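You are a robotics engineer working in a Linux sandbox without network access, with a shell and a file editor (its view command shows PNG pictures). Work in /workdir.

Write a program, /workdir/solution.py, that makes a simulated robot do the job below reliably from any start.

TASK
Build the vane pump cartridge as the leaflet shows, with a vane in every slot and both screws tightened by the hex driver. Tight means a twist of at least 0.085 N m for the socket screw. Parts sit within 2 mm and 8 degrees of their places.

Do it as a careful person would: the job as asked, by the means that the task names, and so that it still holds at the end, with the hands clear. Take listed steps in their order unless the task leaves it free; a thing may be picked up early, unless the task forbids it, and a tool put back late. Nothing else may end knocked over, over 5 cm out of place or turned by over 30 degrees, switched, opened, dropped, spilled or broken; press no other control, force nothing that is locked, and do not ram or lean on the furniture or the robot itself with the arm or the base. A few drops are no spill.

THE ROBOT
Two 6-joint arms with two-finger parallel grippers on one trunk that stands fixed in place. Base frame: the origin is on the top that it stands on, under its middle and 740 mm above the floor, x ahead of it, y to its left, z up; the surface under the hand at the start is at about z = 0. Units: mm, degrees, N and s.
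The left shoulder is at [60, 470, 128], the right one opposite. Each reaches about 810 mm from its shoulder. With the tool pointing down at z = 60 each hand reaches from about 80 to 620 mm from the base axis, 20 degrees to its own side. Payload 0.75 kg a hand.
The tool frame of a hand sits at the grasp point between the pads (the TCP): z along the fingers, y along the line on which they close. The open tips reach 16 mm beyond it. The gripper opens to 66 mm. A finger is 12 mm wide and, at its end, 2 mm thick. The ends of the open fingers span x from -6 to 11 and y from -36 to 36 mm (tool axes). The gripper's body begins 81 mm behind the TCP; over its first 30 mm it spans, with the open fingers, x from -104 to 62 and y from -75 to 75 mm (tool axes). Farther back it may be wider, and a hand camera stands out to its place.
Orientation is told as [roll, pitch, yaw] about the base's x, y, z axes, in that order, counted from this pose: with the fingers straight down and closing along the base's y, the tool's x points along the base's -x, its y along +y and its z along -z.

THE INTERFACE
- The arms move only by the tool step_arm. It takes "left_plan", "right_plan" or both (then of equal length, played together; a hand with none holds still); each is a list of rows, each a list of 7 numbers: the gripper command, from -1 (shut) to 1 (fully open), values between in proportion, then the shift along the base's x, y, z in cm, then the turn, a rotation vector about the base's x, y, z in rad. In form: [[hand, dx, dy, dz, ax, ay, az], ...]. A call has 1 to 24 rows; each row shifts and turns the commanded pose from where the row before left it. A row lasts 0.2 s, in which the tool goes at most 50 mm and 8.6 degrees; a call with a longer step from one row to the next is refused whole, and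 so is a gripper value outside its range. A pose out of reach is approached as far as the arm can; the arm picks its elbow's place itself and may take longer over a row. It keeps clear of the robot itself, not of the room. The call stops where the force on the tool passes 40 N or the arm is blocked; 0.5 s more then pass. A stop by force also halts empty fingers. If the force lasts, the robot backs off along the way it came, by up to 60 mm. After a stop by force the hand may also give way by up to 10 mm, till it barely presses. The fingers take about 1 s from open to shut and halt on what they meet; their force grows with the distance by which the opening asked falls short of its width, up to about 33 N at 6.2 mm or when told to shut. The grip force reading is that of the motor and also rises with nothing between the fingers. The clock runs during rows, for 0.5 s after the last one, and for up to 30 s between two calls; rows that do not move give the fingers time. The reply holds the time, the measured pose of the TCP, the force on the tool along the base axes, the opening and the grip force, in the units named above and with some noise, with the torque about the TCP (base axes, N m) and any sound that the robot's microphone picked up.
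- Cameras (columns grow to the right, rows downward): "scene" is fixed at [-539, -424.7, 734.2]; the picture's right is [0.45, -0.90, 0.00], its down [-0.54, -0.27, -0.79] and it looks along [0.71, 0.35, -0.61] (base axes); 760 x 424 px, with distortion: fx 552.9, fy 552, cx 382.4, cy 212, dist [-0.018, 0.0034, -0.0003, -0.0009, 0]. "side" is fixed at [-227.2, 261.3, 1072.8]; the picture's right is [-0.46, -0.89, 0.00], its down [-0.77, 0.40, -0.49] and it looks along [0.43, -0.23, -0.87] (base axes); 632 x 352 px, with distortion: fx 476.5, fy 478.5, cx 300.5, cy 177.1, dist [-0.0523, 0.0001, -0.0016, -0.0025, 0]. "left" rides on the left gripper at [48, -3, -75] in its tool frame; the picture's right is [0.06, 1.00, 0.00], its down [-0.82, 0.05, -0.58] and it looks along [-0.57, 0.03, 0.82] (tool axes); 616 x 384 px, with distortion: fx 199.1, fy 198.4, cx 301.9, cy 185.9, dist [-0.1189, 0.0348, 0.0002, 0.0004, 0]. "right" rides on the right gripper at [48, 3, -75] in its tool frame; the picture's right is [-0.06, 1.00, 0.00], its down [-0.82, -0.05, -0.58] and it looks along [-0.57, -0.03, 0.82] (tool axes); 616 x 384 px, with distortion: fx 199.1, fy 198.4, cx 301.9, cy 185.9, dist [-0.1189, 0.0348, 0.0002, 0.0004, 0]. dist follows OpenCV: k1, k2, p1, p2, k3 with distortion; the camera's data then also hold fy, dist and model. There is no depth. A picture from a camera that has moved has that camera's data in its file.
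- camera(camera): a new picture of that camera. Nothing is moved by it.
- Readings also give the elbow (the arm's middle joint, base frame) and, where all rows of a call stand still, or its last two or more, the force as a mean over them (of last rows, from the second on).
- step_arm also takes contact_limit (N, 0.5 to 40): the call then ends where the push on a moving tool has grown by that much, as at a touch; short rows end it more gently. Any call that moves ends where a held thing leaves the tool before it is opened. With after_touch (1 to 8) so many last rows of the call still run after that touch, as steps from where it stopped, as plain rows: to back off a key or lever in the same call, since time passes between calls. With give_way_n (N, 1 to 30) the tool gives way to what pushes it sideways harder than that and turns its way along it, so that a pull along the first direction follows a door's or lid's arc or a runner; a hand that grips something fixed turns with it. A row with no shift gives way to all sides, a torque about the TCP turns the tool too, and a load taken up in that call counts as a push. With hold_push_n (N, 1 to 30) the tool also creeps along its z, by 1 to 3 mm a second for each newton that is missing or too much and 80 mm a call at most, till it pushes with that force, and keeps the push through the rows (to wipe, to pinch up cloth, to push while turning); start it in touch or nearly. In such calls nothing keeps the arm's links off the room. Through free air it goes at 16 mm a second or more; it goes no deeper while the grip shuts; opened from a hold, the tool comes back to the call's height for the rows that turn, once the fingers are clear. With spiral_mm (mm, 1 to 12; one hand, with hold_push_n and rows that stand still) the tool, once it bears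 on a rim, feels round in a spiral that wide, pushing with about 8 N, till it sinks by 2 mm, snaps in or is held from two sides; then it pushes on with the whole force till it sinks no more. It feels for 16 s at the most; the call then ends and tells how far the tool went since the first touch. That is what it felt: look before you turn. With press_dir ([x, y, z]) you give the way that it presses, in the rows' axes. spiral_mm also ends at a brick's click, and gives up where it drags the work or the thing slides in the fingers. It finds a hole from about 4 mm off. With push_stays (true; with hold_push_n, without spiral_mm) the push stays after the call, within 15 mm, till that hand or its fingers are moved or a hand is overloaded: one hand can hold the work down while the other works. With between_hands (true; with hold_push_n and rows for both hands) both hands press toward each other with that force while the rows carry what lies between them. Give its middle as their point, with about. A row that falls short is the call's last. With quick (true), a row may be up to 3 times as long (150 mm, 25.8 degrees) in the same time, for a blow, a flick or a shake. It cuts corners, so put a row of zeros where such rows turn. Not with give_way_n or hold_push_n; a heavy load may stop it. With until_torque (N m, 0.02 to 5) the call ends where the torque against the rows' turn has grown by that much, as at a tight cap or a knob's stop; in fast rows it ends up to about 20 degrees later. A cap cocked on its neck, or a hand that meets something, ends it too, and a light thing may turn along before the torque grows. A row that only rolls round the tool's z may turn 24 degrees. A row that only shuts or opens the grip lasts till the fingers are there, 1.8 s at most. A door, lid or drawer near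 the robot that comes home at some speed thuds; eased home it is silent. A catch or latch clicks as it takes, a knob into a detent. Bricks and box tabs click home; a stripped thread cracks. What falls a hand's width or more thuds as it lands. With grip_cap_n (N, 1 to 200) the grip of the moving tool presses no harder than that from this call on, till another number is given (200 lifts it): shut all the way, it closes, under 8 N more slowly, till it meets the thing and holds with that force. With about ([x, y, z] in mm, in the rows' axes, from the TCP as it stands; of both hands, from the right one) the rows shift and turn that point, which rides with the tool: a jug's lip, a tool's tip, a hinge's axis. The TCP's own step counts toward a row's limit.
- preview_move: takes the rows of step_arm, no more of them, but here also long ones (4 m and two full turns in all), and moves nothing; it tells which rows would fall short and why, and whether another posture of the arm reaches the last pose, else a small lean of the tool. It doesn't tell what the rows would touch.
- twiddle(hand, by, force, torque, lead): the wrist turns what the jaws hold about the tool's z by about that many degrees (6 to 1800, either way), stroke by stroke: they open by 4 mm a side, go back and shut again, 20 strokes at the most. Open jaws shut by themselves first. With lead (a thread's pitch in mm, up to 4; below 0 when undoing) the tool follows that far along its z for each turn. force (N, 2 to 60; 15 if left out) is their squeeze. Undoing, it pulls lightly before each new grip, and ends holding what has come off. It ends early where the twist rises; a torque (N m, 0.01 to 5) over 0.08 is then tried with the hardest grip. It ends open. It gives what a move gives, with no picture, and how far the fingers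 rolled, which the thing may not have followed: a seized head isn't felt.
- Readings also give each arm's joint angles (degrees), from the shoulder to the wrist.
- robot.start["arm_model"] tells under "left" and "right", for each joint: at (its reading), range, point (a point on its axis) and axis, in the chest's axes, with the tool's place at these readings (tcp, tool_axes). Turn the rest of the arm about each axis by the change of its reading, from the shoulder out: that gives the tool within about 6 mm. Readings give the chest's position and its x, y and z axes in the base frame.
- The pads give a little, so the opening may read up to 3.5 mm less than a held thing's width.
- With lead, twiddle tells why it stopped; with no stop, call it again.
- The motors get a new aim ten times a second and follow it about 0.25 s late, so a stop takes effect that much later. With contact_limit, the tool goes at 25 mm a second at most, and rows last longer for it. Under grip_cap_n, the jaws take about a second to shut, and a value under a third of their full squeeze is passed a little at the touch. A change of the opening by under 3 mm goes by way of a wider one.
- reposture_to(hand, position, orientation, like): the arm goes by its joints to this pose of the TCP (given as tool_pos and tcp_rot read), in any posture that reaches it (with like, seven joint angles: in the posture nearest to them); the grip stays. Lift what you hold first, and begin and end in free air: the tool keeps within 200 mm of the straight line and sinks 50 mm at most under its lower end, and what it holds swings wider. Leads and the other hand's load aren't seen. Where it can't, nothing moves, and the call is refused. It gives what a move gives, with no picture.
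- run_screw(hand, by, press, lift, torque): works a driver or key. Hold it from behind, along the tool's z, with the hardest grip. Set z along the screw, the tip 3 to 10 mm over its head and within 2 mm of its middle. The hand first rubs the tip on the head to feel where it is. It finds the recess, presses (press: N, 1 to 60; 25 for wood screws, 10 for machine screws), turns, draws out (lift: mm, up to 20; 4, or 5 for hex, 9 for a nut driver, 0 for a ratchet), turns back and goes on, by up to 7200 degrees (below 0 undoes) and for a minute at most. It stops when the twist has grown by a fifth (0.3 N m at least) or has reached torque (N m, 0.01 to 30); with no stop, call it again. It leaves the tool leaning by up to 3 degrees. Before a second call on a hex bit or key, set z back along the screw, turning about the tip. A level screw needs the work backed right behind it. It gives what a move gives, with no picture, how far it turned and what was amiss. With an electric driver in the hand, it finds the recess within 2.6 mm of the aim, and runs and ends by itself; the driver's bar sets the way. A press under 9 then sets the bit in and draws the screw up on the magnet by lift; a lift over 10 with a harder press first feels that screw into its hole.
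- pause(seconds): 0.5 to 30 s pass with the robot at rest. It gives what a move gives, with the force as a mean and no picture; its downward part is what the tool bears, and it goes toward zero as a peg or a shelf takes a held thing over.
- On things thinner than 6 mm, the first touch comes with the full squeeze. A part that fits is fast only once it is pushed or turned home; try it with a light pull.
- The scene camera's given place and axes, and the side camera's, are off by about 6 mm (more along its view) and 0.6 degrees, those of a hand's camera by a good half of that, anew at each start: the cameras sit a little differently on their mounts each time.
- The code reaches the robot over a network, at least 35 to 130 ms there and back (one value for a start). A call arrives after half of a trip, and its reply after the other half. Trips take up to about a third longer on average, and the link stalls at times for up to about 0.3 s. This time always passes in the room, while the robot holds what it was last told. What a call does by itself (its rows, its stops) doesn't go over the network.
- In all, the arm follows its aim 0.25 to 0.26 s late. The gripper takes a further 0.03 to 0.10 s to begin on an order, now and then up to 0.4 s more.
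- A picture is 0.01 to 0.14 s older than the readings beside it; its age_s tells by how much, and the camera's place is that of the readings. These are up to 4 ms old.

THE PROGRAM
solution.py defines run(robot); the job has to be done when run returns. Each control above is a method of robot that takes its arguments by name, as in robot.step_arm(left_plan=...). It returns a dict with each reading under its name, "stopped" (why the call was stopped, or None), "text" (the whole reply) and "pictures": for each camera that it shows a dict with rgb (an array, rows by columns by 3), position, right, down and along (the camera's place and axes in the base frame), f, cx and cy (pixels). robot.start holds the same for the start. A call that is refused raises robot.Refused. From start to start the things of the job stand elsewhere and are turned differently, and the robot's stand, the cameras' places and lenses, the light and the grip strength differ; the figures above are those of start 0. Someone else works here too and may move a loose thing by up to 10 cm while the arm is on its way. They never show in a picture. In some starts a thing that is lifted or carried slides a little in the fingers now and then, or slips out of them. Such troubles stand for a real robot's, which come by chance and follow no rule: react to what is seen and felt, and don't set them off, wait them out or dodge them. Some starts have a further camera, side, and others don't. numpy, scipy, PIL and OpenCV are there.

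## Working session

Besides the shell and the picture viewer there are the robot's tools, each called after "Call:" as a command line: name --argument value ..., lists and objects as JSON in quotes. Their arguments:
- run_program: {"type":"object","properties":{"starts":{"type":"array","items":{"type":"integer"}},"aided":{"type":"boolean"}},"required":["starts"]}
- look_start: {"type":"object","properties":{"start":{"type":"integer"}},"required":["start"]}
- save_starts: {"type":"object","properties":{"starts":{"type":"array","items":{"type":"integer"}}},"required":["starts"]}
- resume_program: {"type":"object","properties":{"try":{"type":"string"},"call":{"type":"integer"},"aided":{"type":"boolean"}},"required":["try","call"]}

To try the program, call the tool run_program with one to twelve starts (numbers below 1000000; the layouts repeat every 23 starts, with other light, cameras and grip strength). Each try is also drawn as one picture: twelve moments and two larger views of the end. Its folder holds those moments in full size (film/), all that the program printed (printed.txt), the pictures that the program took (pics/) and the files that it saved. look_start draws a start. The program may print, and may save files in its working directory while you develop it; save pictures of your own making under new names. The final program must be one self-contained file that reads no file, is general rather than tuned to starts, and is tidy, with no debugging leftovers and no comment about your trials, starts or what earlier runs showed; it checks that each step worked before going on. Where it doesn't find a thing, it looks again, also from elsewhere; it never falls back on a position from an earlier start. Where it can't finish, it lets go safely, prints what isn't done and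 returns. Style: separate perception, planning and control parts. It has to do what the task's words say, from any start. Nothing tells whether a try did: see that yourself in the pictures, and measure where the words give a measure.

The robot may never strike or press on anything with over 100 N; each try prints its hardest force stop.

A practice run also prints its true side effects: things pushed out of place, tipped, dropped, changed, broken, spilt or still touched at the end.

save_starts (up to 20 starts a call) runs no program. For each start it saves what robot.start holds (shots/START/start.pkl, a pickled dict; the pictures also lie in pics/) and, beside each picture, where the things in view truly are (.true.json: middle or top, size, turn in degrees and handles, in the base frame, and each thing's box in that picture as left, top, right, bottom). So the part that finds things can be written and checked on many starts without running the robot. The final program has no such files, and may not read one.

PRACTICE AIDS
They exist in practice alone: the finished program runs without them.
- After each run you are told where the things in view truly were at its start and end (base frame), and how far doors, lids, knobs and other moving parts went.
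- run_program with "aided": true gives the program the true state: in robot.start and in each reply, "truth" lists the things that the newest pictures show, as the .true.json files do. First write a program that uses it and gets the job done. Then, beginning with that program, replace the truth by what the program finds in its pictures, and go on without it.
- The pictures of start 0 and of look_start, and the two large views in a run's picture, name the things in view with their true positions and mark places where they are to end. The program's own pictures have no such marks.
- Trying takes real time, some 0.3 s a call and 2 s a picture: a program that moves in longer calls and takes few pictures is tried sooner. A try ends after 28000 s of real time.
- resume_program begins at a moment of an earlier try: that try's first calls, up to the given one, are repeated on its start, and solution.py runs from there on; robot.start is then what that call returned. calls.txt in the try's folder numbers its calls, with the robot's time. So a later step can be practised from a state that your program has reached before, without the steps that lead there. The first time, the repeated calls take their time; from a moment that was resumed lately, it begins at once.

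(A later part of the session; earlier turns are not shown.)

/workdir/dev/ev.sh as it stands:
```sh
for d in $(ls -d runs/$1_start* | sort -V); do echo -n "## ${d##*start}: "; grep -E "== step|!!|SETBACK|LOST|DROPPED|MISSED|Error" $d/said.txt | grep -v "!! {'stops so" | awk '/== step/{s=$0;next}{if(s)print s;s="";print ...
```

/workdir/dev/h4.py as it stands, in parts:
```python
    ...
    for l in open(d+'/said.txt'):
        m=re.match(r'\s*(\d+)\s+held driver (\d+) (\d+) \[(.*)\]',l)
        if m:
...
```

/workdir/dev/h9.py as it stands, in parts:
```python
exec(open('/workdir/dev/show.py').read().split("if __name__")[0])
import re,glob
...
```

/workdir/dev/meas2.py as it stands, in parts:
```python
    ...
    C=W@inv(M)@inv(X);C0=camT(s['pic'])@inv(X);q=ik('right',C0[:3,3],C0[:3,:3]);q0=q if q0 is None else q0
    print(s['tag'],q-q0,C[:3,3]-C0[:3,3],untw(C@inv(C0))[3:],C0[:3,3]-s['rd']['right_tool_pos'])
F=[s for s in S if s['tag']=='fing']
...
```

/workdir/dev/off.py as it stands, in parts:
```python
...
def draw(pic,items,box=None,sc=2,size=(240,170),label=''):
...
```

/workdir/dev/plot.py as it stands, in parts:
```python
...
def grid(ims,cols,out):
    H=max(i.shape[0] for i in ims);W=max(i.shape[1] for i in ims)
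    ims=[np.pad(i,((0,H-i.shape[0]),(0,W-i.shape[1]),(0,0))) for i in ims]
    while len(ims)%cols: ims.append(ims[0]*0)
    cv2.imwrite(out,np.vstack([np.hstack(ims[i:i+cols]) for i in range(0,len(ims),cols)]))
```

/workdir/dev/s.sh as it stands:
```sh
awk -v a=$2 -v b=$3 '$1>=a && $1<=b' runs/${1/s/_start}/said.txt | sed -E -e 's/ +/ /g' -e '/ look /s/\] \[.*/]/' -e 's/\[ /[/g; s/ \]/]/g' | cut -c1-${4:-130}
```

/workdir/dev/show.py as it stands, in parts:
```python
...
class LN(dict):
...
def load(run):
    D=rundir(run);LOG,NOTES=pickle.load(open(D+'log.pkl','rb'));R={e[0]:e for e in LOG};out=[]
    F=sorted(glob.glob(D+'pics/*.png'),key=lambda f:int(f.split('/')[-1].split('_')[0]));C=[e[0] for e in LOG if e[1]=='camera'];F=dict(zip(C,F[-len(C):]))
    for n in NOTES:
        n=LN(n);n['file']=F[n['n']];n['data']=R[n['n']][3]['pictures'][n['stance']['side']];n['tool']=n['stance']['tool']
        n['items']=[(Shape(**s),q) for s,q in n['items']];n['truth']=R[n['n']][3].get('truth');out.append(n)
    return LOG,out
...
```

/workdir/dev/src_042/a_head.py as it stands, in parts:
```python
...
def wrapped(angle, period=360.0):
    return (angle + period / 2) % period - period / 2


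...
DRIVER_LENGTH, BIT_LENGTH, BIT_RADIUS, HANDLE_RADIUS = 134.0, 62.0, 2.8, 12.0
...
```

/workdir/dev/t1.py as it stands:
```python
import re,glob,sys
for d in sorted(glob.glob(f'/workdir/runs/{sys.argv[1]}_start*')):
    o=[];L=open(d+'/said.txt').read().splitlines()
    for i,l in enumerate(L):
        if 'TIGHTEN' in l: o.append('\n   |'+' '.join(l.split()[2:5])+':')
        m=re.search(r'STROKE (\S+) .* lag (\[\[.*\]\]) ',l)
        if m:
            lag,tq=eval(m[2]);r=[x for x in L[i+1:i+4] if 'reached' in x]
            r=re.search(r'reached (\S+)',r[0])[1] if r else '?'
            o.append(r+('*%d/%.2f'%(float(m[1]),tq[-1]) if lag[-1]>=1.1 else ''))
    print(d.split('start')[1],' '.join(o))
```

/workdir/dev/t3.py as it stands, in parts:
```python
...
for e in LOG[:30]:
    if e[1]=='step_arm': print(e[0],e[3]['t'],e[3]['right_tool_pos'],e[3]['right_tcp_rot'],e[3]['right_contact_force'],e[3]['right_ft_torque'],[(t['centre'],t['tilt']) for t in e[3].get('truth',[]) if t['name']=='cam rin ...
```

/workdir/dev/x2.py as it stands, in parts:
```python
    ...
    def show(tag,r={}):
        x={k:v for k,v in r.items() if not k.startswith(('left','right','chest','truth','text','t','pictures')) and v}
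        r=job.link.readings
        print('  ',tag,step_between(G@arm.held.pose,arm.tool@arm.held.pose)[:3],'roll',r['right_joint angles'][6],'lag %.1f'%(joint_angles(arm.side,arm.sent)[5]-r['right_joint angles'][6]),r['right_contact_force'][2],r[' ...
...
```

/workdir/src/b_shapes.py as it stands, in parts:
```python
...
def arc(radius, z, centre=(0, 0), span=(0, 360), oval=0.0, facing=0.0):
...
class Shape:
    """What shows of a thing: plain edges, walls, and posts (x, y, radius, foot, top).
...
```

Call:
run_program --starts '[85,37,93,94,95,96,97,98,99,100,101,102]' --aided true

```text
start 85: the program ran to its end; ended at 1540 s after 1017 calls; force stops 0; side effects: none; picture: runs/043_start85/film.png
truly, at the start (base frame, mm): port plate middle [128.0, 36.0, 16.0], turned -112.0 degrees; cam ring middle [3.0, 134.0, 10.0], turned 113.0 degrees; slotted rotor middle [-89.0, 301.0, 10.0], turned -72.0 degrees; top plate middle [8.0, 315.0, 12.0], turned 177.0 degrees; vane middle [6.0, -99.0, 14.0], turned -3.0 degrees; vane middle [5.0, -133.0, 14.0], turned -3.0 degrees; vane middle [3.0, -167.0, 14.0], turned -3.0 degrees; vane middle [1.0, -201.0, 14.0], turned -3.0 degrees; vane middle [0.0, -235.0, 14.0], turned -3.0 degrees; vane middle [48.0, -101.0, 14.0], turned -3.0 degrees; vane middle [47.0, -135.0, 14.0], turned -3.0 degrees; vane middle [45.0, -169.0, 14.0], turned -3.0 degrees; vane middle [43.0, -203.0, 14.0], turned -3.0 degrees; vane middle [42.0, -237.0, 14.0], turned -3.0 degrees; locating pin middle [135.0, -103.0, 24.0], turned -57.0 degrees; locating pin middle [156.0, -134.0, 24.0], turned -57.0 degrees
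truly, at the end (base frame, mm): port plate middle [152.0, 20.0, 16.0], turned -131.0 degrees; cam ring middle [152.0, 20.0, 24.0], turned 49.0 degrees; slotted rotor middle [152.0, 20.0, 24.0], turned -24.0 degrees; top plate middle [152.0, 19.0, 46.0], turned -131.0 degrees; locating pin middle [150.0, 54.0, 24.0], turned -48.0 degrees; locating pin middle [154.0, -14.0, 24.0], turned 51.0 degrees; socket screw middle [119.0, 27.0, 29.0], turned -70.0 degrees; socket screw middle [185.0, 13.0, 29.0], turned 3.0 degrees; hex driver middle [228.0, -245.0, 71.0], turned -57.0 degrees; lid middle [500.0, -400.0, 153.0], turned -85.0 degrees; penetrating oil can middle [500.0, -400.0, 81.0], turned -85.0 degrees; leaflet middle [430.0, 185.0, 133.0], turned -106.0 degrees; screw block middle [181.0, -175.0, 17.0], turned -56.0 degrees; vane block middle [25.0, -195.0, 5.0], turned -94.0 degrees
done 1017 1539.9
real 2092 cpu 92

start 37: the program ran to its end; ended at 2005 s after 1420 calls; force stops 0; side effects: none; picture: runs/043_start37/film.png
truly, at the start (base frame, mm): port plate middle [161.0, 99.0, 16.0], turned 1.0 degrees; cam ring middle [104.0, 216.0, 10.0], turned 9.0 degrees; slotted rotor middle [-19.0, 158.0, 10.0], turned 110.0 degrees; top plate middle [287.0, 322.0, 12.0], turned -118.0 degrees; vane middle [122.0, -185.0, 14.0], turned -27.0 degrees; vane middle [107.0, -215.0, 14.0], turned -27.0 degrees; vane middle [91.0, -246.0, 14.0], turned -27.0 degrees; locating pin middle [207.0, 0.0, 24.0], turned -64.0 degrees; locating pin middle [223.0, -34.0, 24.0], turned -64.0 degrees; socket screw middle [240.0, -68.0, 25.0], turned -64.0 degrees; socket screw middle [257.0, -102.0, 25.0], turned -64.0 degrees; lid middle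 [550.0, -450.0, 153.0], turned -85.0 degrees; penetrating oil can middle [550.0, -450.0, 81.0], turned -85.0 degrees; hex driver middle [281.0, -153.0, 71.0], turned -64.0 degrees; torch middle [770.0, 510.0, 22.0], turned 115.0 degrees; oil can middle [550.0, 870.0, 93.0], turned -95.0 degrees
truly, at the end (base frame, mm): port plate middle [135.0, -58.0, 16.0], turned 50.0 degrees; cam ring middle [136.0, -58.0, 24.0], turned 50.0 degrees; slotted rotor middle [135.0, -58.0, 24.0], turned -165.0 degrees; top plate middle [136.0, -57.0, 46.0], turned -130.0 degrees; locating pin middle [132.0, -24.0, 24.0], turned -47.0 degrees; locating pin middle [139.0, -91.0, 24.0], turned 114.0 degrees; socket screw middle [102.0, -52.0, 29.0], turned -52.0 degrees; socket screw middle [169.0, -64.0, 29.0], turned -24.0 degrees; lid middle [550.0, -450.0, 153.0], turned -85.0 degrees; hex driver middle [281.0, -152.0, 71.0], turned -64.0 degrees; penetrating oil can middle [550.0, -450.0, 81.0], turned -85.0 degrees; vane block middle [68.0, -209.0, 5.0], turned -118.0 degrees; screw block middle [245.0, -76.0, 17.0], turned -64.0 degrees
done 1420 2005.3
real 2648 cpu 95

start 93: the program ran to its end; ended at 1476 s after 993 calls; force stops 0; side effects: none; picture: runs/043_start93/film.png
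truly, at the start (base frame, mm): port plate middle [176.0, 24.0, 16.0], turned -167.0 degrees; cam ring middle [224.0, -116.0, 10.0], turned 35.0 degrees; slotted rotor middle [250.0, -302.0, 10.0], turned -20.0 degrees; top plate middle [-3.0, -184.0, 12.0], turned 131.0 degrees; vane middle [162.0, 167.0, 14.0], turned 150.0 degrees; vane middle [179.0, 197.0, 14.0], turned 150.0 degrees; vane middle [196.0, 226.0, 14.0], turned 150.0 degrees; vane middle [213.0, 256.0, 14.0], turned 150.0 degrees; vane middle [230.0, 285.0, 14.0], turned 150.0 degrees; vane middle [126.0, 188.0, 14.0], turned 150.0 degrees; vane middle [143.0, 218.0, 14.0], turned 150.0 degrees; vane middle [160.0, 247.0, 14.0], turned 150.0 degrees; vane middle [177.0, 277.0, 14.0], turned 150.0 degrees; vane middle [194.0, 306.0, 14.0], turned 150.0 degrees; locating pin middle [28.0, 150.0, 24.0], turned 93.0 degrees; locating pin middle [26.0, 188.0, 24.0], turned 93.0 degrees
truly, at the end (base frame, mm): port plate middle [179.0, 24.0, 16.0], turned -168.0 degrees; cam ring middle [179.0, 24.0, 24.0], turned 12.0 degrees; slotted rotor middle [179.0, 24.0, 24.0], turned -55.0 degrees; top plate middle [179.0, 24.0, 46.0], turned -167.0 degrees; vane middle [179.0, 5.0, 24.0], turned 89.0 degrees; vane middle [190.0, 9.0, 24.0], turned 125.0 degrees; vane middle [197.0, 30.0, 24.0], turned -163.0 degrees; vane middle [179.0, 43.0, 24.0], turned -90.0 degrees; vane middle [159.0, 31.0, 24.0], turned 161.0 degrees; vane middle [161.0, 18.0, 24.0], turned 17.0 degrees; vane middle [167.0, 8.0, 24.0], turned -127.0 degrees; vane middle [198.0, 18.0, 24.0], turned 160.0 degrees; vane middle [190.0, 39.0, 24.0], turned -126.0 degrees; vane middle [168.0, 39.0, 24.0], turned 125.0 degrees; locating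 pin middle [161.0, -5.0, 24.0], turned 45.0 degrees; locating pin middle [197.0, 53.0, 24.0], turned -123.0 degrees
done 993 1476.2
real 1907 cpu 78

start 94: the program ran to its end; ended at 1633 s after 1094 calls; force stops 0; side effects: none; picture: runs/043_start94/film.png
truly, at the start (base frame, mm): port plate middle [257.0, 170.0, 16.0], turned 148.0 degrees; cam ring middle [252.0, 19.0, 10.0], turned -116.0 degrees; slotted rotor middle [25.0, 221.0, 10.0], turned -138.0 degrees; top plate middle [179.0, 336.0, 12.0], turned -100.0 degrees; vane middle [45.0, -189.0, 14.0], turned 9.0 degrees; vane middle [51.0, -223.0, 14.0], turned 9.0 degrees; vane middle [56.0, -257.0, 14.0], turned 9.0 degrees; vane middle [61.0, -290.0, 14.0], turned 9.0 degrees; vane middle [67.0, -324.0, 14.0], turned 9.0 degrees; vane middle [87.0, -183.0, 14.0], turned 9.0 degrees; vane middle [92.0, -216.0, 14.0], turned 9.0 degrees; vane middle [98.0, -250.0, 14.0], turned 9.0 degrees; vane middle [103.0, -284.0, 14.0], turned 9.0 degrees; vane middle [108.0, -317.0, 14.0], turned 9.0 degrees; locating pin middle [287.0, -133.0, 24.0], turned -119.0 degrees; locating pin middle [269.0, -166.0, 24.0], turned -119.0 degrees
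truly, at the end (base frame, mm): port plate middle [148.0, 7.0, 16.0], turned -128.0 degrees; cam ring middle [148.0, 7.0, 24.0], turned -127.0 degrees; slotted rotor middle [148.0, 7.0, 24.0], turned -164.0 degrees; top plate middle [149.0, 7.0, 46.0], turned -128.0 degrees; locating pin middle [153.0, -27.0, 24.0], turned -27.0 degrees; locating pin middle [144.0, 41.0, 24.0], turned -106.0 degrees; socket screw middle [182.0, 3.0, 29.0], turned -172.0 degrees; socket screw middle [115.0, 12.0, 29.0], turned 112.0 degrees; hex driver middle [205.0, -284.0, 71.0], turned -118.0 degrees; screw block middle [245.0, -209.0, 17.0], turned -119.0 degrees; vane block middle [74.0, -251.0, 5.0], turned -87.0 degrees; lid middle [550.0, -550.0, 153.0], turned -85.0 degrees; penetrating oil can middle [550.0, -550.0, 81.0], turned -85.0 degrees
done 1094 1632.5
real 2115 cpu 119

start 95: the program ran to its end; ended at 1431 s after 941 calls; force stops 0; side effects: none; picture: runs/043_start95/film.png
truly, at the start (base frame, mm): port plate middle [153.0, 18.0, 16.0], turned -175.0 degrees; cam ring middle [210.0, -319.0, 10.0], turned -101.0 degrees; slotted rotor middle [126.0, -149.0, 10.0], turned 80.0 degrees; top plate middle [64.0, -310.0, 12.0], turned 56.0 degrees; vane middle [211.0, 203.0, 14.0], turned -168.0 degrees; vane middle [204.0, 236.0, 14.0], turned -168.0 degrees; vane middle [197.0, 269.0, 14.0], turned -168.0 degrees; vane middle [190.0, 303.0, 14.0], turned -168.0 degrees; vane middle [183.0, 336.0, 14.0], turned -168.0 degrees; vane middle [170.0, 194.0, 14.0], turned -168.0 degrees; vane middle [163.0, 227.0, 14.0], turned -168.0 degrees; vane middle [156.0, 261.0, 14.0], turned -168.0 degrees; vane middle [149.0, 294.0, 14.0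], turned -168.0 degrees; vane middle [142.0, 327.0, 14.0], turned -168.0 degrees; locating pin middle [-22.0, 132.0, 24.0], turned 66.0 degrees; locating pin middle [-7.0, 166.0, 24.0], turned 66.0 degrees
truly, at the end (base frame, mm): port plate middle [154.0, 17.0, 16.0], turned -175.0 degrees; cam ring middle [154.0, 16.0, 24.0], turned -175.0 degrees; slotted rotor middle [154.0, 17.0, 24.0], turned 81.0 degrees; top plate middle [154.0, 17.0, 46.0], turned 5.0 degrees; vane middle [151.0, -2.0, 24.0], turned -99.0 degrees; vane middle [163.0, 0.0, 24.0], turned -63.0 degrees; vane middle [173.0, 8.0, 24.0], turned 154.0 degrees; vane middle [146.0, 33.0, 24.0], turned 117.0 degrees; vane middle [168.0, 31.0, 24.0], turned -136.0 degrees; vane middle [137.0, 26.0, 24.0], turned 153.0 degrees; vane middle [141.0, 4.0, 24.0], turned 45.0 degrees; vane middle [136.0, 15.0, 24.0], turned -171.0 degrees; vane middle [157.0, 35.0, 24.0], turned -100.0 degrees; vane middle [173.0, 20.0, 24.0], turned -172.0 degrees; locating pin middle [176.0, 43.0, 24.0], turned 108.0 degrees; locating pin middle [132.0, -9.0, 24.0], turned -37.0 degrees
done 941 1430.5
real 1880 cpu 88

start 96: the program ran to its end; ended at 1597 s after 1054 calls; force stops 0; side effects: none; picture: runs/043_start96/film.png
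truly, at the start (base frame, mm): port plate middle [116.0, 28.0, 16.0], turned -19.0 degrees; cam ring middle [270.0, 189.0, 10.0], turned -176.0 degrees; slotted rotor middle [120.0, 275.0, 10.0], turned -79.0 degrees; top plate middle [-5.0, 235.0, 12.0], turned -87.0 degrees; vane middle [5.0, -159.0, 14.0], turned 23.0 degrees; vane middle [18.0, -191.0, 14.0], turned 23.0 degrees; vane middle [31.0, -222.0, 14.0], turned 23.0 degrees; vane middle [44.0, -253.0, 14.0], turned 23.0 degrees; vane middle [57.0, -285.0, 14.0], turned 23.0 degrees; vane middle [43.0, -143.0, 14.0], turned 23.0 degrees; vane middle [56.0, -175.0, 14.0], turned 23.0 degrees; vane middle [70.0, -206.0, 14.0], turned 23.0 degrees; vane middle [83.0, -237.0, 14.0], turned 23.0 degrees; vane middle [96.0, -269.0, 14.0], turned 23.0 degrees; locating pin middle [187.0, -86.0, 24.0], turned -83.0 degrees; locating pin middle [192.0, -123.0, 24.0], turned -83.0 degrees
truly, at the end (base frame, mm): port plate middle [142.0, 23.0, 16.0], turned 49.0 degrees; cam ring middle [141.0, 23.0, 24.0], turned -130.0 degrees; slotted rotor middle [142.0, 23.0, 24.0], turned -96.0 degrees; top plate middle [141.0, 23.0, 46.0], turned -130.0 degrees; locating pin middle [139.0, 57.0, 24.0], turned -54.0 degrees; locating pin middle [144.0, -11.0, 24.0], turned 111.0 degrees; socket screw middle [108.0, 29.0, 29.0], turned -104.0 degrees; socket screw middle [175.0, 17.0, 29.0], turned -27.0 degrees; hex driver middle [208.0, -254.0, 71.0], turned -84.0 degrees; lid middle [550.0, -450.0, 153.0], turned -85.0 degrees; screw block middle [198.0, -170.0, 17.0], turned -83.0 degrees; penetrating oil can middle [550.0, -450.0, 81.0], turned -85.0 degrees; vane block middle [58.0, -211.0, 5.0], turned -67.0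 degrees; leaflet middle [445.0, 155.0, 133.0], turned -88.0 degrees
done 1054 1596.6
real 2061 cpu 91

start 97: the program ran to its end; ended at 1370 s after 952 calls; force stops 0; side effects: none; picture: runs/043_start97/film.png
truly, at the start (base frame, mm): port plate middle [210.0, -118.0, 16.0], turned -84.0 degrees; cam ring middle [12.0, 118.0, 10.0], turned -31.0 degrees; slotted rotor middle [202.0, -2.0, 10.0], turned -125.0 degrees; top plate middle [207.0, 102.0, 12.0], turned 72.0 degrees; vane middle [39.0, -153.0, 14.0], turned 4.0 degrees; vane middle [42.0, -187.0, 14.0], turned 4.0 degrees; vane middle [44.0, -221.0, 14.0], turned 4.0 degrees; vane middle [47.0, -254.0, 14.0], turned 4.0 degrees; vane middle [49.0, -288.0, 14.0], turned 4.0 degrees; vane middle [81.0, -150.0, 14.0], turned 4.0 degrees; vane middle [84.0, -184.0, 14.0], turned 4.0 degrees; vane middle [86.0, -217.0, 14.0], turned 4.0 degrees; vane middle [89.0, -251.0, 14.0], turned 4.0 degrees; vane middle [91.0, -285.0, 14.0], turned 4.0 degrees; locating pin middle [260.0, -227.0, 24.0], turned -109.0 degrees; locating pin middle [248.0, -262.0, 24.0], turned -109.0 degrees
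truly, at the end (base frame, mm): port plate middle [139.0, -62.0, 16.0], turned -132.0 degrees; cam ring middle [138.0, -62.0, 24.0], turned 49.0 degrees; slotted rotor middle [139.0, -62.0, 24.0], turned -167.0 degrees; top plate middle [139.0, -63.0, 46.0], turned -131.0 degrees; locating pin middle [141.0, -96.0, 24.0], turned 109.0 degrees; locating pin middle [136.0, -28.0, 24.0], turned -94.0 degrees; socket screw middle [172.0, -69.0, 29.0], turned -163.0 degrees; socket screw middle [105.0, -55.0, 29.0], turned -66.0 degrees; hex driver middle [204.0, -388.0, 71.0], turned -167.0 degrees; screw block middle [232.0, -308.0, 17.0], turned -109.0 degrees; vane block middle [77.0, -216.0, 5.0], turned -85.0 degrees; leaflet middle [444.0, -127.0, 133.0], turned -96.0 degrees; lid middle [550.0, -550.0, 153.0], turned -85.0 degrees; penetrating oil can middle [550.0, -550.0, 81.0], turned -85.0 degrees
done 952 1369.6
real 1855 cpu 85

start 98: the program ran to its end; ended at 1827 s after 1246 calls; force stops 0; side effects: none; picture: runs/043_start98/film.png
truly, at the start (base frame, mm): port plate middle [215.0, -20.0, 16.0], turned -52.0 degrees; cam ring middle [35.0, 131.0, 10.0], turned 38.0 degrees; slotted rotor middle [179.0, 178.0, 10.0], turned -90.0 degrees; top plate middle [153.0, 327.0, 12.0], turned -25.0 degrees; vane middle [55.0, -150.0, 14.0], turned 11.0 degrees; vane middle [61.0, -184.0, 14.0], turned 11.0 degrees; vane middle [68.0, -217.0, 14.0], turned 11.0 degrees; vane middle [75.0, -250.0, 14.0], turned 11.0 degrees; vane middle [81.0, -284.0, 14.0], turned 11.0 degrees; vane middle [96.0, -142.0, 14.0], turned 11.0 degrees; vane middle [102.0, -175.0, 14.0], turned 11.0 degrees; vane middle [109.0, -209.0, 14.0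], turned 11.0 degrees; vane middle [116.0, -242.0, 14.0], turned 11.0 degrees; vane middle [122.0, -275.0, 14.0], turned 11.0 degrees; locating pin middle [188.0, -174.0, 24.0], turned -64.0 degrees; locating pin middle [205.0, -208.0, 24.0], turned -64.0 degrees
truly, at the end (base frame, mm): port plate middle [214.0, -17.0, 16.0], turned -144.0 degrees; cam ring middle [214.0, -17.0, 24.0], turned 36.0 degrees; slotted rotor middle [214.0, -17.0, 24.0], turned -32.0 degrees; top plate middle [213.0, -16.0, 46.0], turned 36.0 degrees; locating pin middle [219.0, 17.0, 24.0], turned -62.0 degrees; locating pin middle [208.0, -50.0, 24.0], turned 36.0 degrees; socket screw middle [182.0, -3.0, 29.0], turned -30.0 degrees; socket screw middle [245.0, -30.0, 29.0], turned -42.0 degrees; hex driver middle [261.0, -328.0, 71.0], turned -65.0 degrees; screw block middle [224.0, -252.0, 17.0], turned -64.0 degrees; vane block middle [90.0, -207.0, 5.0], turned -78.0 degrees; lid middle [550.0, -450.0, 153.0], turned -85.0 degrees; penetrating oil can middle [550.0, -450.0, 81.0], turned -85.0 degrees
done 1246 1827.0
real 2361 cpu 94

start 99: the program ran to its end; ended at 1575 s after 1070 calls; force stops 0; side effects: none; picture: runs/043_start99/film.png
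truly, at the start (base frame, mm): port plate middle [139.0, 10.0, 16.0], turned -98.0 degrees; cam ring middle [-13.0, 269.0, 10.0], turned 130.0 degrees; slotted rotor middle [188.0, 347.0, 10.0], turned -176.0 degrees; top plate middle [126.0, 154.0, 12.0], turned -109.0 degrees; vane middle [55.0, -152.0, 14.0], turned 20.0 degrees; vane middle [66.0, -184.0, 14.0], turned 20.0 degrees; vane middle [77.0, -216.0, 14.0], turned 20.0 degrees; vane middle [89.0, -248.0, 14.0], turned 20.0 degrees; vane middle [100.0, -280.0, 14.0], turned 20.0 degrees; vane middle [94.0, -138.0, 14.0], turned 20.0 degrees; vane middle [106.0, -170.0, 14.0], turned 20.0 degrees; vane middle [117.0, -202.0, 14.0], turned 20.0 degrees; vane middle [128.0, -234.0, 14.0], turned 20.0 degrees; vane middle [140.0, -266.0, 14.0], turned 20.0 degrees; locating pin middle [278.0, -82.0, 24.0], turned -105.0 degrees; locating pin middle [268.0, -118.0, 24.0], turned -105.0 degrees
truly, at the end (base frame, mm): port plate middle [139.0, 10.0, 16.0], turned -98.0 degrees; cam ring middle [139.0, 10.0, 24.0], turned 82.0 degrees; slotted rotor middle [139.0, 10.0, 24.0], turned -169.0 degrees; top plate middle [139.0, 10.0, 46.0], turned -98.0 degrees; locating pin middle [118.0, 37.0, 24.0], turned -155.0 degrees; locating pin middle [159.0, -17.0, 24.0], turned 102.0 degrees; socket screw middle [107.0, -3.0, 29.0], turned -145.0 degrees; socket screw middle [170.0, 23.0, 29.0], turned 6.0 degrees; hex driver middle [233.0, -248.0, 71.0], turned -165.0 degrees; lid middle [550.0, -450.0, 153.0], turned -85.0 degrees; penetrating oil can middle [550.0, -450.0, 81.0], turned -85.0 degrees; screw block middle [255.0, -166.0, 17.0], turned -105.0 degrees; vane block middle [97.0, -218.0, 5.0],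 turned -70.0 degrees
done 1070 1574.8
real 1964 cpu 76

start 100: the program ran to its end; ended at 1746 s after 1132 calls; force stops 0; side effects: none; picture: runs/043_start100/film.png
truly, at the start (base frame, mm): port plate middle [177.0, -11.0, 16.0], turned -153.0 degrees; cam ring middle [85.0, 239.0, 10.0], turned 137.0 degrees; slotted rotor middle [18.0, 103.0, 10.0], turned -123.0 degrees; top plate middle [323.0, 213.0, 12.0], turned -174.0 degrees; vane middle [45.0, -112.0, 14.0], turned -2.0 degrees; vane middle [44.0, -146.0, 14.0], turned -2.0 degrees; vane middle [43.0, -180.0, 14.0], turned -2.0 degrees; vane middle [43.0, -214.0, 14.0], turned -2.0 degrees; vane middle [42.0, -248.0, 14.0], turned -2.0 degrees; vane middle [87.0, -113.0, 14.0], turned -2.0 degrees; vane middle [86.0, -147.0, 14.0], turned -2.0 degrees; vane middle [85.0, -181.0, 14.0], turned -2.0 degrees; vane middle [84.0, -215.0, 14.0], turned -2.0 degrees; vane middle [84.0, -249.0, 14.0], turned -2.0 degrees; locating pin middle [217.0, -207.0, 24.0], turned -106.0 degrees; locating pin middle [207.0, -244.0, 24.0], turned -106.0 degrees
truly, at the end (base frame, mm): port plate middle [178.0, -9.0, 16.0], turned -153.0 degrees; cam ring middle [178.0, -9.0, 24.0], turned -152.0 degrees; slotted rotor middle [178.0, -10.0, 24.0], turned -118.0 degrees; top plate middle [178.0, -9.0, 46.0], turned -152.0 degrees; locating pin middle [168.0, -42.0, 24.0], turned 49.0 degrees; locating pin middle [188.0, 23.0, 24.0], turned -111.0 degrees; socket screw middle [207.0, -28.0, 29.0], turned 161.0 degrees; socket screw middle [150.0, 9.0, 29.0], turned 104.0 degrees; hex driver middle [171.0, -373.0, 71.0], turned -105.0 degrees; screw block middle [194.0, -290.0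, 17.0], turned -106.0 degrees; vane block middle [64.0, -189.0, 5.0], turned -92.0 degrees; leaflet middle [446.0, -151.0, 133.0], turned -94.0 degrees; lid middle [550.0, -550.0, 153.0], turned -85.0 degrees; penetrating oil can middle [550.0, -550.0, 81.0], turned -85.0 degrees
done 1132 1746.3
real 2183 cpu 90

start 101: the program ran to its end; ended at 1499 s after 996 calls; force stops 0; side effects: none; picture: runs/043_start101/film.png
truly, at the start (base frame, mm): port plate middle [188.0, 38.0, 16.0], turned -110.0 degrees; cam ring middle [67.0, 154.0, 10.0], turned 100.0 degrees; slotted rotor middle [53.0, 299.0, 10.0], turned 133.0 degrees; top plate middle [251.0, 213.0, 12.0], turned -175.0 degrees; vane middle [64.0, -78.0, 14.0], turned 3.0 degrees; vane middle [66.0, -112.0, 14.0], turned 3.0 degrees; vane middle [68.0, -146.0, 14.0], turned 3.0 degrees; vane middle [69.0, -180.0, 14.0], turned 3.0 degrees; vane middle [71.0, -214.0, 14.0], turned 3.0 degrees; vane middle [106.0, -76.0, 14.0], turned 3.0 degrees; vane middle [108.0, -110.0, 14.0], turned 3.0 degrees; vane middle [109.0, -144.0, 14.0], turned 3.0 degrees; vane middle [111.0, -178.0, 14.0], turned 3.0 degrees; vane middle [113.0, -212.0, 14.0], turned 3.0 degrees; locating pin middle [229.0, -73.0, 24.0], turned -79.0 degrees; locating pin middle [237.0, -111.0, 24.0], turned -79.0 degrees
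truly, at the end (base frame, mm): port plate middle [192.0, 15.0, 16.0], turned -133.0 degrees; cam ring middle [192.0, 14.0, 24.0], turned 47.0 degrees; slotted rotor middle [192.0, 15.0, 24.0], turned 125.0 degrees; top plate middle [193.0, 14.0, 46.0], turned -134.0 degrees; locating pin middle [191.0, 49.0, 24.0], turned -55.0 degrees; locating pin middle [193.0, -19.0, 24.0], turned 107.0 degrees; socket screw middle [159.0, 23.0, 29.0], turned -13.0 degrees; socket screw middle [225.0, 7.0, 29.0], turned -43.0 degrees; hex driver middle [262.0, -241.0, 71.0], turned -79.0 degrees; lid middle [550.0, -450.0, 153.0], turned -85.0 degrees; penetrating oil can middle [550.0, -450.0, 81.0], turned -85.0 degrees; screw block middle [246.0, -157.0, 17.0], turned -79.0 degrees; vane block middle [88.0, -157.0, 5.0], turned -88.0 degrees
done 996 1499.2
real 1990 cpu 86

start 102: the program ran to its end; ended at 1798 s after 1184 calls; force stops 0; side effects: none; picture: runs/043_start102/film.png
truly, at the start (base frame, mm): port plate middle [115.0, 34.0, 16.0], turned 6.0 degrees; cam ring middle [108.0, 177.0, 10.0], turned -120.0 degrees; slotted rotor middle [54.0, 319.0, 10.0], turned -17.0 degrees; top plate middle [248.0, 144.0, 12.0], turned 164.0 degrees; vane middle [52.0, -127.0, 14.0], turned 24.0 degrees; vane middle [66.0, -158.0, 14.0], turned 24.0 degrees; vane middle [80.0, -189.0, 14.0], turned 24.0 degrees; vane middle [93.0, -220.0, 14.0], turned 24.0 degrees; vane middle [107.0, -251.0, 14.0], turned 24.0 degrees; vane middle [90.0, -110.0, 14.0], turned 24.0 degrees; vane middle [104.0, -141.0, 14.0], turned 24.0 degrees; vane middle [118.0, -172.0, 14.0], turned 24.0 degrees; vane middle [132.0, -203.0, 14.0], turned 24.0 degrees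; vane middle [146.0, -234.0, 14.0], turned 24.0 degrees; locating pin middle [226.0, -68.0, 24.0], turned -86.0 degrees; locating pin middle [229.0, -105.0, 24.0], turned -86.0 degrees
truly, at the end (base frame, mm): port plate middle [139.0, 27.0, 16.0], turned 49.0 degrees; cam ring middle [139.0, 27.0, 24.0], turned -131.0 degrees; slotted rotor middle [139.0, 27.0, 24.0], turned -22.0 degrees; top plate middle [139.0, 27.0, 46.0], turned -131.0 degrees; vane middle [151.0, 41.0, 24.0], turned 50.0 degrees; vane middle [119.0, 22.0, 24.0], turned -166.0 degrees; vane middle [127.0, 13.0, 24.0], turned 50.0 degrees; vane middle [149.0, 11.0, 24.0], turned -59.0 degrees; vane middle [122.0, 34.0, 24.0], turned -22.0 degrees; vane middle [140.0, 46.0, 24.0], turned 85.0 degrees; vane middle [138.0, 9.0, 24.0], turned 86.0 degrees; vane middle [156.0, 20.0, 24.0], turned -22.0 degrees; vane middle [129.0, 42.0, 24.0], turned -59.0 degrees; locating pin middle [137.0, 61.0, 24.0], turned -80.0 degrees; locating pin middle [141.0, -7.0, 24.0], turned 128.0 degrees; socket screw middle [106.0, 33.0, 29.0], turned -104.0 degrees
done 1184 1798.2
real 2301 cpu 92
```

```bash
cd /workdir; bash dev/ev.sh 043; python3 dev/t1.py 043; python3 dev/h9.py 043; cat > dev/h14.py <<'E'
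exec(open('/workdir/dev/show.py').read().split("if __name__")[0])
for run in sys.argv[1:]:
    LOG,N=load(run);last=None;o=[]
    for n,name,a,r in LOG:
        for t in r.get('truth') or []:
            if t['name']=='hex driver' and 'right_tcp_rot' in r and r['right_grip_width']<27 and norm(np.subtract(r['right_tool_pos'],t['centre']))<60:
                d=round(wrapped(t['yaw']-r['right_tcp_rot'][2]))
                if last is None or abs(d-last)>8: o.append((n,d));last=d
    print(run,o)
E
python3 dev/h14.py 043s97 043s99 043s98
```

```text
## 37:  [20 tighten screw ] 692 SETBACK regrip 706 MISSED hex driver True
## 85:  [5 rotor ] 130 LOST rotor
## 93:  [6 cam ring ] 163 OOR [17 top plate ] 464 LOST top plate
## 94:  [6 cam ring ] 158 left 158 DROPPED ('cam ring' [17 top plate ] 514 left 514 DROPPED ('top plate'
## 95: 
## 96:  [17 top plate ] 462 LOST top plate
## 97: 
## 98: 
## 99: 
## 100:  [21 tighten screw ]1038 SETBACK regrip
## 101: 
## 102: 
100 
   |0 210 150: 53.2 56.6 52.3 51.7 51.2 54.6 51.3 54.4 54.1 53.6 50.0 49.1 49.3 49.1 48.9*2142/0.24 48.9*2184/0.24 
   |1 30 315: 52.5 51.3 50.2 48.8 48.4 46.9 48.4*1918/0.21 
   |1 30 315: 48.9*1988/0.33 49.1*2002/0.37
101 
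   |0 195 315: 53.6 51.8 50.5 49.9 49.4 49.0 49.6*1924/0.20 50.0*1966/0.26 
   |1 30 165: 54.7 54.8 54.6 54.0 53.7 53.1 53.1 52.8 52.6 52.3 51.8 51.6 51.4 51.0 51.2*2448/0.24 51.0*2476/0.30
102 
   |0 195 315: 52.8 50.9 49.3 49.0 47.2 51.9 48.5*1958/0.22 48.8*1972/0.20 
   |1 30 165: 57.4 59.1 53.4 52.4 57.5 56.0 51.5 51.5 50.8 54.5 50.9 53.3 52.9 50.3*2213/0.24 53.6 49.5*2392/0.30
37 
   |0 195 315: 51.8 50.9 49.4 49.4 
   |0 195 315: 49.4 48.8*1890/0.24 49.5*1918/0.34 
   |1 30 165: 47.1 53.8 57.1 48.0 52.1 47.3 47.6 56.4 55.3 47.6 55.8 50.6 47.5 47.5 55.1 49.5 47.2 47.2 54.4 46.1 48.6 46.2 47.9 53.2 49.0*3595/0.16 46.5 48.7*3774/0.31
85 
   |0 195 315: 53.0 52.3 51.9 50.9 50.4 49.7 49.9*2168/0.23 50.6*2210/0.24 
   |1 30 165: 54.8 53.5 54.0 53.8 53.2 53.0 52.3 52.4 51.2 52.2 50.4 52.1 50.6 52.9 50.7*2408/0.20 50.5*2450/0.21
93 
   |0 210 285: 53.0 52.5 51.8 51.8 50.5 49.0 49.9 48.8*2163/0.24 49.3*2219/0.31 
   |1 240 315: 52.6 52.0 51.0 50.3 49.1 48.7 48.5*1944/0.21 48.9*2000/0.25
94 
   |0 210 165: 54.6 53.9 53.6 53.2 52.7 52.4 52.5 51.8 51.1 51.2 50.9 50.8 50.2 50.0*2297/0.24 50.2*2339/0.30 
   |1 15 315: 53.1 51.9 51.1 50.1 49.3 48.7 48.8*1924/0.25 48.5*1966/0.31
95 
   |0 75 315: 51.5 50.6 49.4 48.9 48.4 48.3 48.4*1932/0.16 52.1*1974/0.23 
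   |1 30 270: 52.7 52.3 52.1 51.4 50.2 49.8 50.0 50.5*2034/0.28 50.6*2062/0.25
96 
   |0 195 315: 53.5 52.0 52.0 51.6 50.1 49.9 52.4 49.6*2219/0.21 49.5*2233/0.17 
   |1 30 165: 53.7 54.1 52.2 53.2 51.9 52.7 52.0 51.8 51.5 51.0 50.3 50.0 49.4 49.5*2271/0.18 49.5*2285/0.31
97 
   |0 210 165: 55.0 55.8 53.8 55.0 53.4 52.5 52.6 50.9 51.4 49.8 50.9 50.1 50.5*2092/0.15 50.2*2148/0.17 
   |1 15 315: 56.3 53.3 52.2 51.4 54.1 49.9 49.3*2190/0.29 49.4*2260/0.28
98 
   |0 195 315: 51.5 50.7 49.9 52.9 48.7 46.9 47.8 46.3 48.2*2566/0.32 49.1*2622/0.31 
   |1 30 165: 54.3 51.8 54.3 52.4 53.7 55.9 56.0 52.2 51.0 51.4 54.6 50.7 49.2 50.4*2271/0.20 50.0*2285/0.26
99 
   |0 165 315: 52.6 52.0 51.3 50.7 49.3 48.9 49.3*1938/0.26 48.4*2120/0.34 
   |1 30 195: 53.8 53.6 53.0 52.4 52.2 50.9 51.4 50.2 49.8 50.0 50.0*2082/0.22 50.4*2096/0.26
pin 24 -0.26 0.59 [-1.1 -1.1 -0.9 -0.3  0.1  1.2  1.9]
[]
screw 4 -9.46 15.09 [-35.6 -33.5 -25.3  -0.9  -0.4  -0.4  -0.4]
[('043s102', [563, 565], np.float64(-35.6))]
vane 120 -0.77 0.54 [-2.3 -2.  -1.4 -0.7 -0.1  0.3  0.5]
[]
043s97 []
043s99 []
043s98 []
```

```bash
cd /workdir && grep -n "== step 2[012]" runs/043_start37/said.txt; bash dev/s.sh 043s37 800 1120 200 | grep -v "cap \|settled" | sed 's/lag .*//' | cut -c1-150 | head -90
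```

```text
390: 605 == step 20 tighten screw 1 t 950.1
493: 803 == step 21 tighten screw 2 t 1233.8
730:1399 == step 22 put the driver back t 1968.5
 800 reached 49.5 [-0.07 1.43] misses 0 floor 49.5
 803 == step 21 tighten screw 2 t 1233.8
 811 TIGHTEN 1 30 165 free 0.37
 813 held driver [-11.82 0.35 96.71]
 813 look port plate 237 304 [-0.61 1.49 -0.89 0.13 0.06 -0.33]
 824 STROKE 74.0 [-11.8 0.3 96.7] dz [0. 0. -4.4] 
 825 reached 47.1 [0.9 2.] misses 0 floor 54.5
 831 held driver [-0.63 0.5 97.05]
 831 look port plate 209 280 [-0. 0.5 -0.73 0.15 0.14 -0.2]
 833 look port plate 176 236 [-0.38 0.23 -0.16 0.18 0.31 -0.04]
 839 STROKE 239.0 [-0.6 0.5 97.] dz [0. -0.4 -4.2] 
 840 reached 53.8 [0.82 1.41] misses 1 floor 53.0
 846 held driver [-2.36 -0.67 96.22]
 846 look port plate 242 304 [-0.24 -0.03 0.1 0.17 0.17 0.05]
 858 STROKE 404.0 [-2.4 -0.7 96.2] dz [0. -0.2 -0.4] 
 859 reached 57.1 [0.77 0.32] misses 0 floor 53.7
 865 held driver [-11.88 -0.43 96.5]
 865 look port plate 231 303 [-0.36 0.41 -0.19 0.1 0.17 0.12]
 867 look port plate 174 232 [0.04 0.02 -0.3 -0.27 0.26 0.24]
 870 STROKE 404.0 [-11.9 -0.4 96.5] dz [0. 0. 0.] 
 871 reached 48.0 [-0.64 0.84] misses 1 floor 54.4
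 877 held driver [2.32 -0.42 97.53]
 877 look port plate 212 276 [-1.22 0.19 -0.81 0.18 0.18 -0.34]
 879 look port plate 181 238 [-0.05 0.1 -0.02 0.11 0.34 0.01]
 886 STROKE 569.0 [2.3 -0.4 97.5] dz [0. -2.5 -3.] 
 887 reached 52.1 [0.89 -0.12] misses 2 floor 52.9
 893 held driver [6.26 -1.06 95.53]
 893 look port plate 247 303 [-0.84 -0.23 0.19 -0.03 0.22 0.07]
 899 STROKE 569.0 [6.3 -1.1 95.5] dz [0. 0. 0.] 
 900 reached 47.3 [1.01 1.86] misses 0 floor 52.1
 906 held driver [8.15 -0.81 95.47]
 906 look port plate 232 300 [-0.47 0.03 0.12 0.11 0.12 -0.06]
 908 look port plate 180 243 [-0.33 0.47 -0.14 0.1 0.22 -0.04]
 917 STROKE 734.0 [8.1 -0.8 95.5] dz [0. 0.1 0.2] 
 918 reached 47.6 [0.89 1.77] misses 1 floor 50.6
 924 held driver [-5.26 -0.67 95.48]
 924 look port plate 248 299 [-0.32 0.13 0.29 0.19 0.14 -0.02]
 926 look port plate 170 234 [-0.32 0.15 -0.41 -0.07 0.26 0.03]
 932 STROKE 899.0 [-5.3 -0.7 95.5] dz [0. -0.3 -0.9] 
 933 reached 56.4 [-2.03 1.54] misses 2 floor 49.5
 939 held driver [4.6 0.08 95.93]
 939 look port plate 233 294 [-0.69 0.22 -0.33 0.04 0.16 -0.08]
 941 look port plate 179 240 [-0.16 0.27 0.02 0.14 0.27 0.15]
 951 STROKE 1064.0 [4.6 0.1 95.9] dz [0. -0.6 -0.9] 
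 952 reached 55.3 [1.28 0.71] misses 3 floor 50.2
 958 held driver [6.49 -1.54 94.23]
 958 look port plate 230 300 [-0.29 0.04 0.21 0.13 0.08 0.04]
 961 look port plate 176 246 [-0.38 0.26 -0.34 0.13 0.19 -0.01]
 973 STROKE 1229.0 [6.5 -1.5 94.2] dz [0. -0.1 -0.1] 
 974 reached 47.6 [1.92 2.5] misses 4 floor 50.9
 980 held driver [-4.85 -0.84 94.39]
 980 look port plate 237 299 [-0.13 0.09 0. 0.02 0.15 -0.18]
 982 look port plate 164 230 [-0.65 0.04 -0.06 -0.11 0.13 0.18]
 990 STROKE 1394.0 [-4.9 -0.8 94.4] dz [0. -0.7 -0.8] 
 991 reached 55.8 [-0.79 1.65] misses 5 floor 49.5
 997 held driver [4.11 -0.24 94.9]
 997 look port plate 221 283 [0.11 -0.28 0.11 -0.1 -0.02 -0.21]
 999 look port plate 178 235 [-0.58 0.36 -0.31 0.14 0.06 -0.01]
1004 STROKE 1559.0 [4.1 -0.2 94.9] dz [0. -2.6 -2.9] 
1005 reached 50.6 [0.4 0.57] misses 6 floor 50.2
1011 held driver [9.19 0.24 93.22]
1011 look port plate 231 299 [0.16 0.02 0.16 0.15 0.03 0.04]
1022 STROKE 1724.0 [9.2 0.2 93.2] dz [0. 0.3 0.1] 
1023 reached 47.5 [-0.64 2.48] misses 0 floor 50.6
1029 held driver [6. -1.77 93.22]
1029 look port plate 239 301 [0.3 0.18 -0.02 0.12 -0.01 0.03]
1032 look port plate 180 237 [-0.08 0.19 -0.3 0.05 0.07 0.09]
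1048 STROKE 1889.0 [6. -1.8 93.2] dz [0. 0.3 0.1] 
1049 reached 47.5 [-0.45 2.02] misses 1 floor 49.5
1056 held driver [-6.4 -0.08 93.44]
1056 look port plate 229 298 [-0.38 0.21 0.01 0.18 0.19 -0.13]
1058 look port plate 166 232 [0.06 -0.14 -0.15 -0.06 0.25 0.18]
1082 STROKE 2054.0 [-6.4 -0.1 93.4] dz [0. -0.2 -0.5] 
1083 reached 55.1 [-2.5 1.34] misses 0 floor 49.5
1089 held driver [5.09 0.16 93.85]
1089 look port plate 238 293 [-0.31 -0.16 -0.25 -0.23 -0.05 -0.27]
1091 look port plate 178 239 [-0.32 0.56 0.01 0.16 0.17 -0.02]
1105 STROKE 2219.0 [5.1 0.2 93.9] dz [0. -1.3 -1.4] 
1106 reached 49.5 [0.6 0.73] misses 1 floor 50.2
1112 held driver [7.03 -0.56 92.03]
1112 look port plate 245 302 [0.21 -0.26 -0.08 0.07 -0.18 0.26]
1114 look port plate 179 240 [-0.59 -0.02 -0.18 0.07 0.17 0.07]
```

```bash
cd /workdir && cat > dev/h15.py <<'E'
exec(open('/workdir/dev/show.py').read().split("if __name__")[0])
LOG,N=load(sys.argv[1]);ims=[]
for n in N:
    if str(n['n']) in sys.argv[2].split(','):
        h=n['held']['pose'];S=Shape([arc(BIT_RADIUS,0)])
        ims.append(draw(n['pic'],[(S,n['tool']@h)],(255,60,355,190),3.6,label=f"{n['n']} {h[:3,3].round(1)}"))
grid(ims,4)
E
python3 dev/h15.py 043s37 813,831,846,865,893,906,924,1011
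```

```text
(no output)
```

View /workdir/v/a.png

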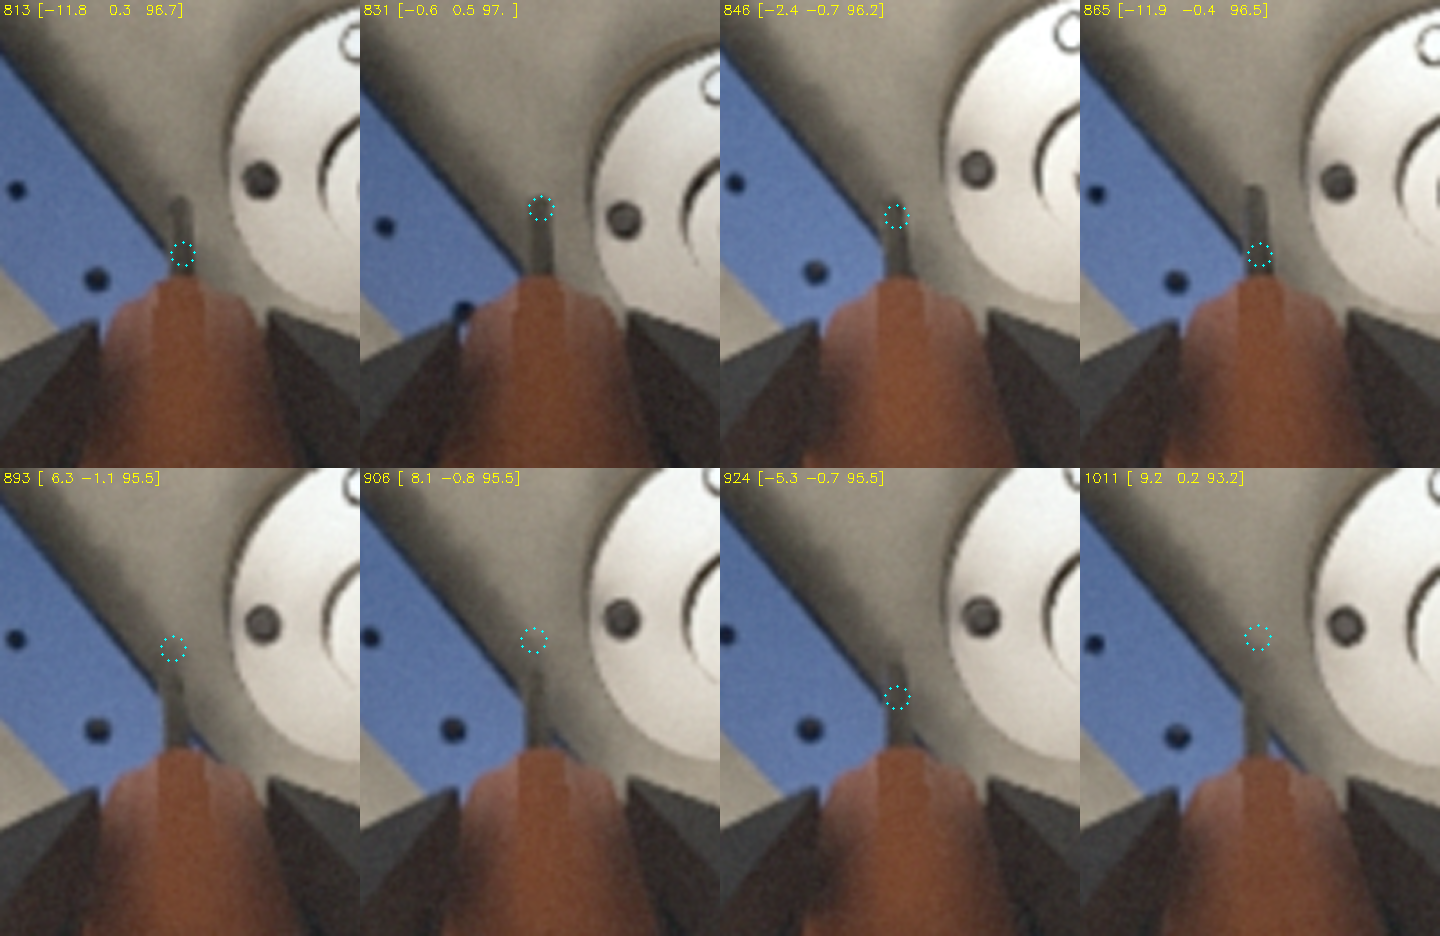

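```bash
cd /workdir && cat > dev/h16.py <<'E'
exec(open('/workdir/dev/show.py').read().split("if __name__")[0])
import re
C=[]
for d in sorted(glob.glob('/workdir/runs/04[23]_start*')):
    run=d.split('/')[-1].replace('_start','s')
    LOG,N=load(run);ns={int(m) for m in re.findall(r'(\d+)\s+held driver',open(d+'/said.txt').read())}
    C+=[(run,{k:v for k,v in n.items() if k not in('items','truth')}) for n in N if n['n'] in ns]
pickle.dump(C,open('/workdir/dev/h16.pkl','wb'));print(len(C))
ims=[]
for run,n in C[5::len(C)//8][:8]:
    h=n['held']['pose'];S=Shape([arc(BIT_RADIUS,0),arc(5,62),arc(12,70),arc(8.7,134)])
    ims.append(draw(LN(n)['pic'],[(S,n['tool']@h)],(275,100,335,180),6,label=f"{run} {n['n']} {h[:3,3].round(1)}"))
grid(ims,4)
E
python3 dev/h16.py; grep -n "rundir" dev/show.py | head -2
```

```text
612
7:def rundir(run): return glob.glob(f'/workdir/runs/{run.replace("s","_start") if "_" not in run else run}{"" if "s" in run else "*"}')[0].rstrip('/')+'/'
13:    D=rundir(run);LOG,NOTES=pickle.load(open(D+'log.pkl','rb'));R={e[0]:e for e in LOG};out=[]
```

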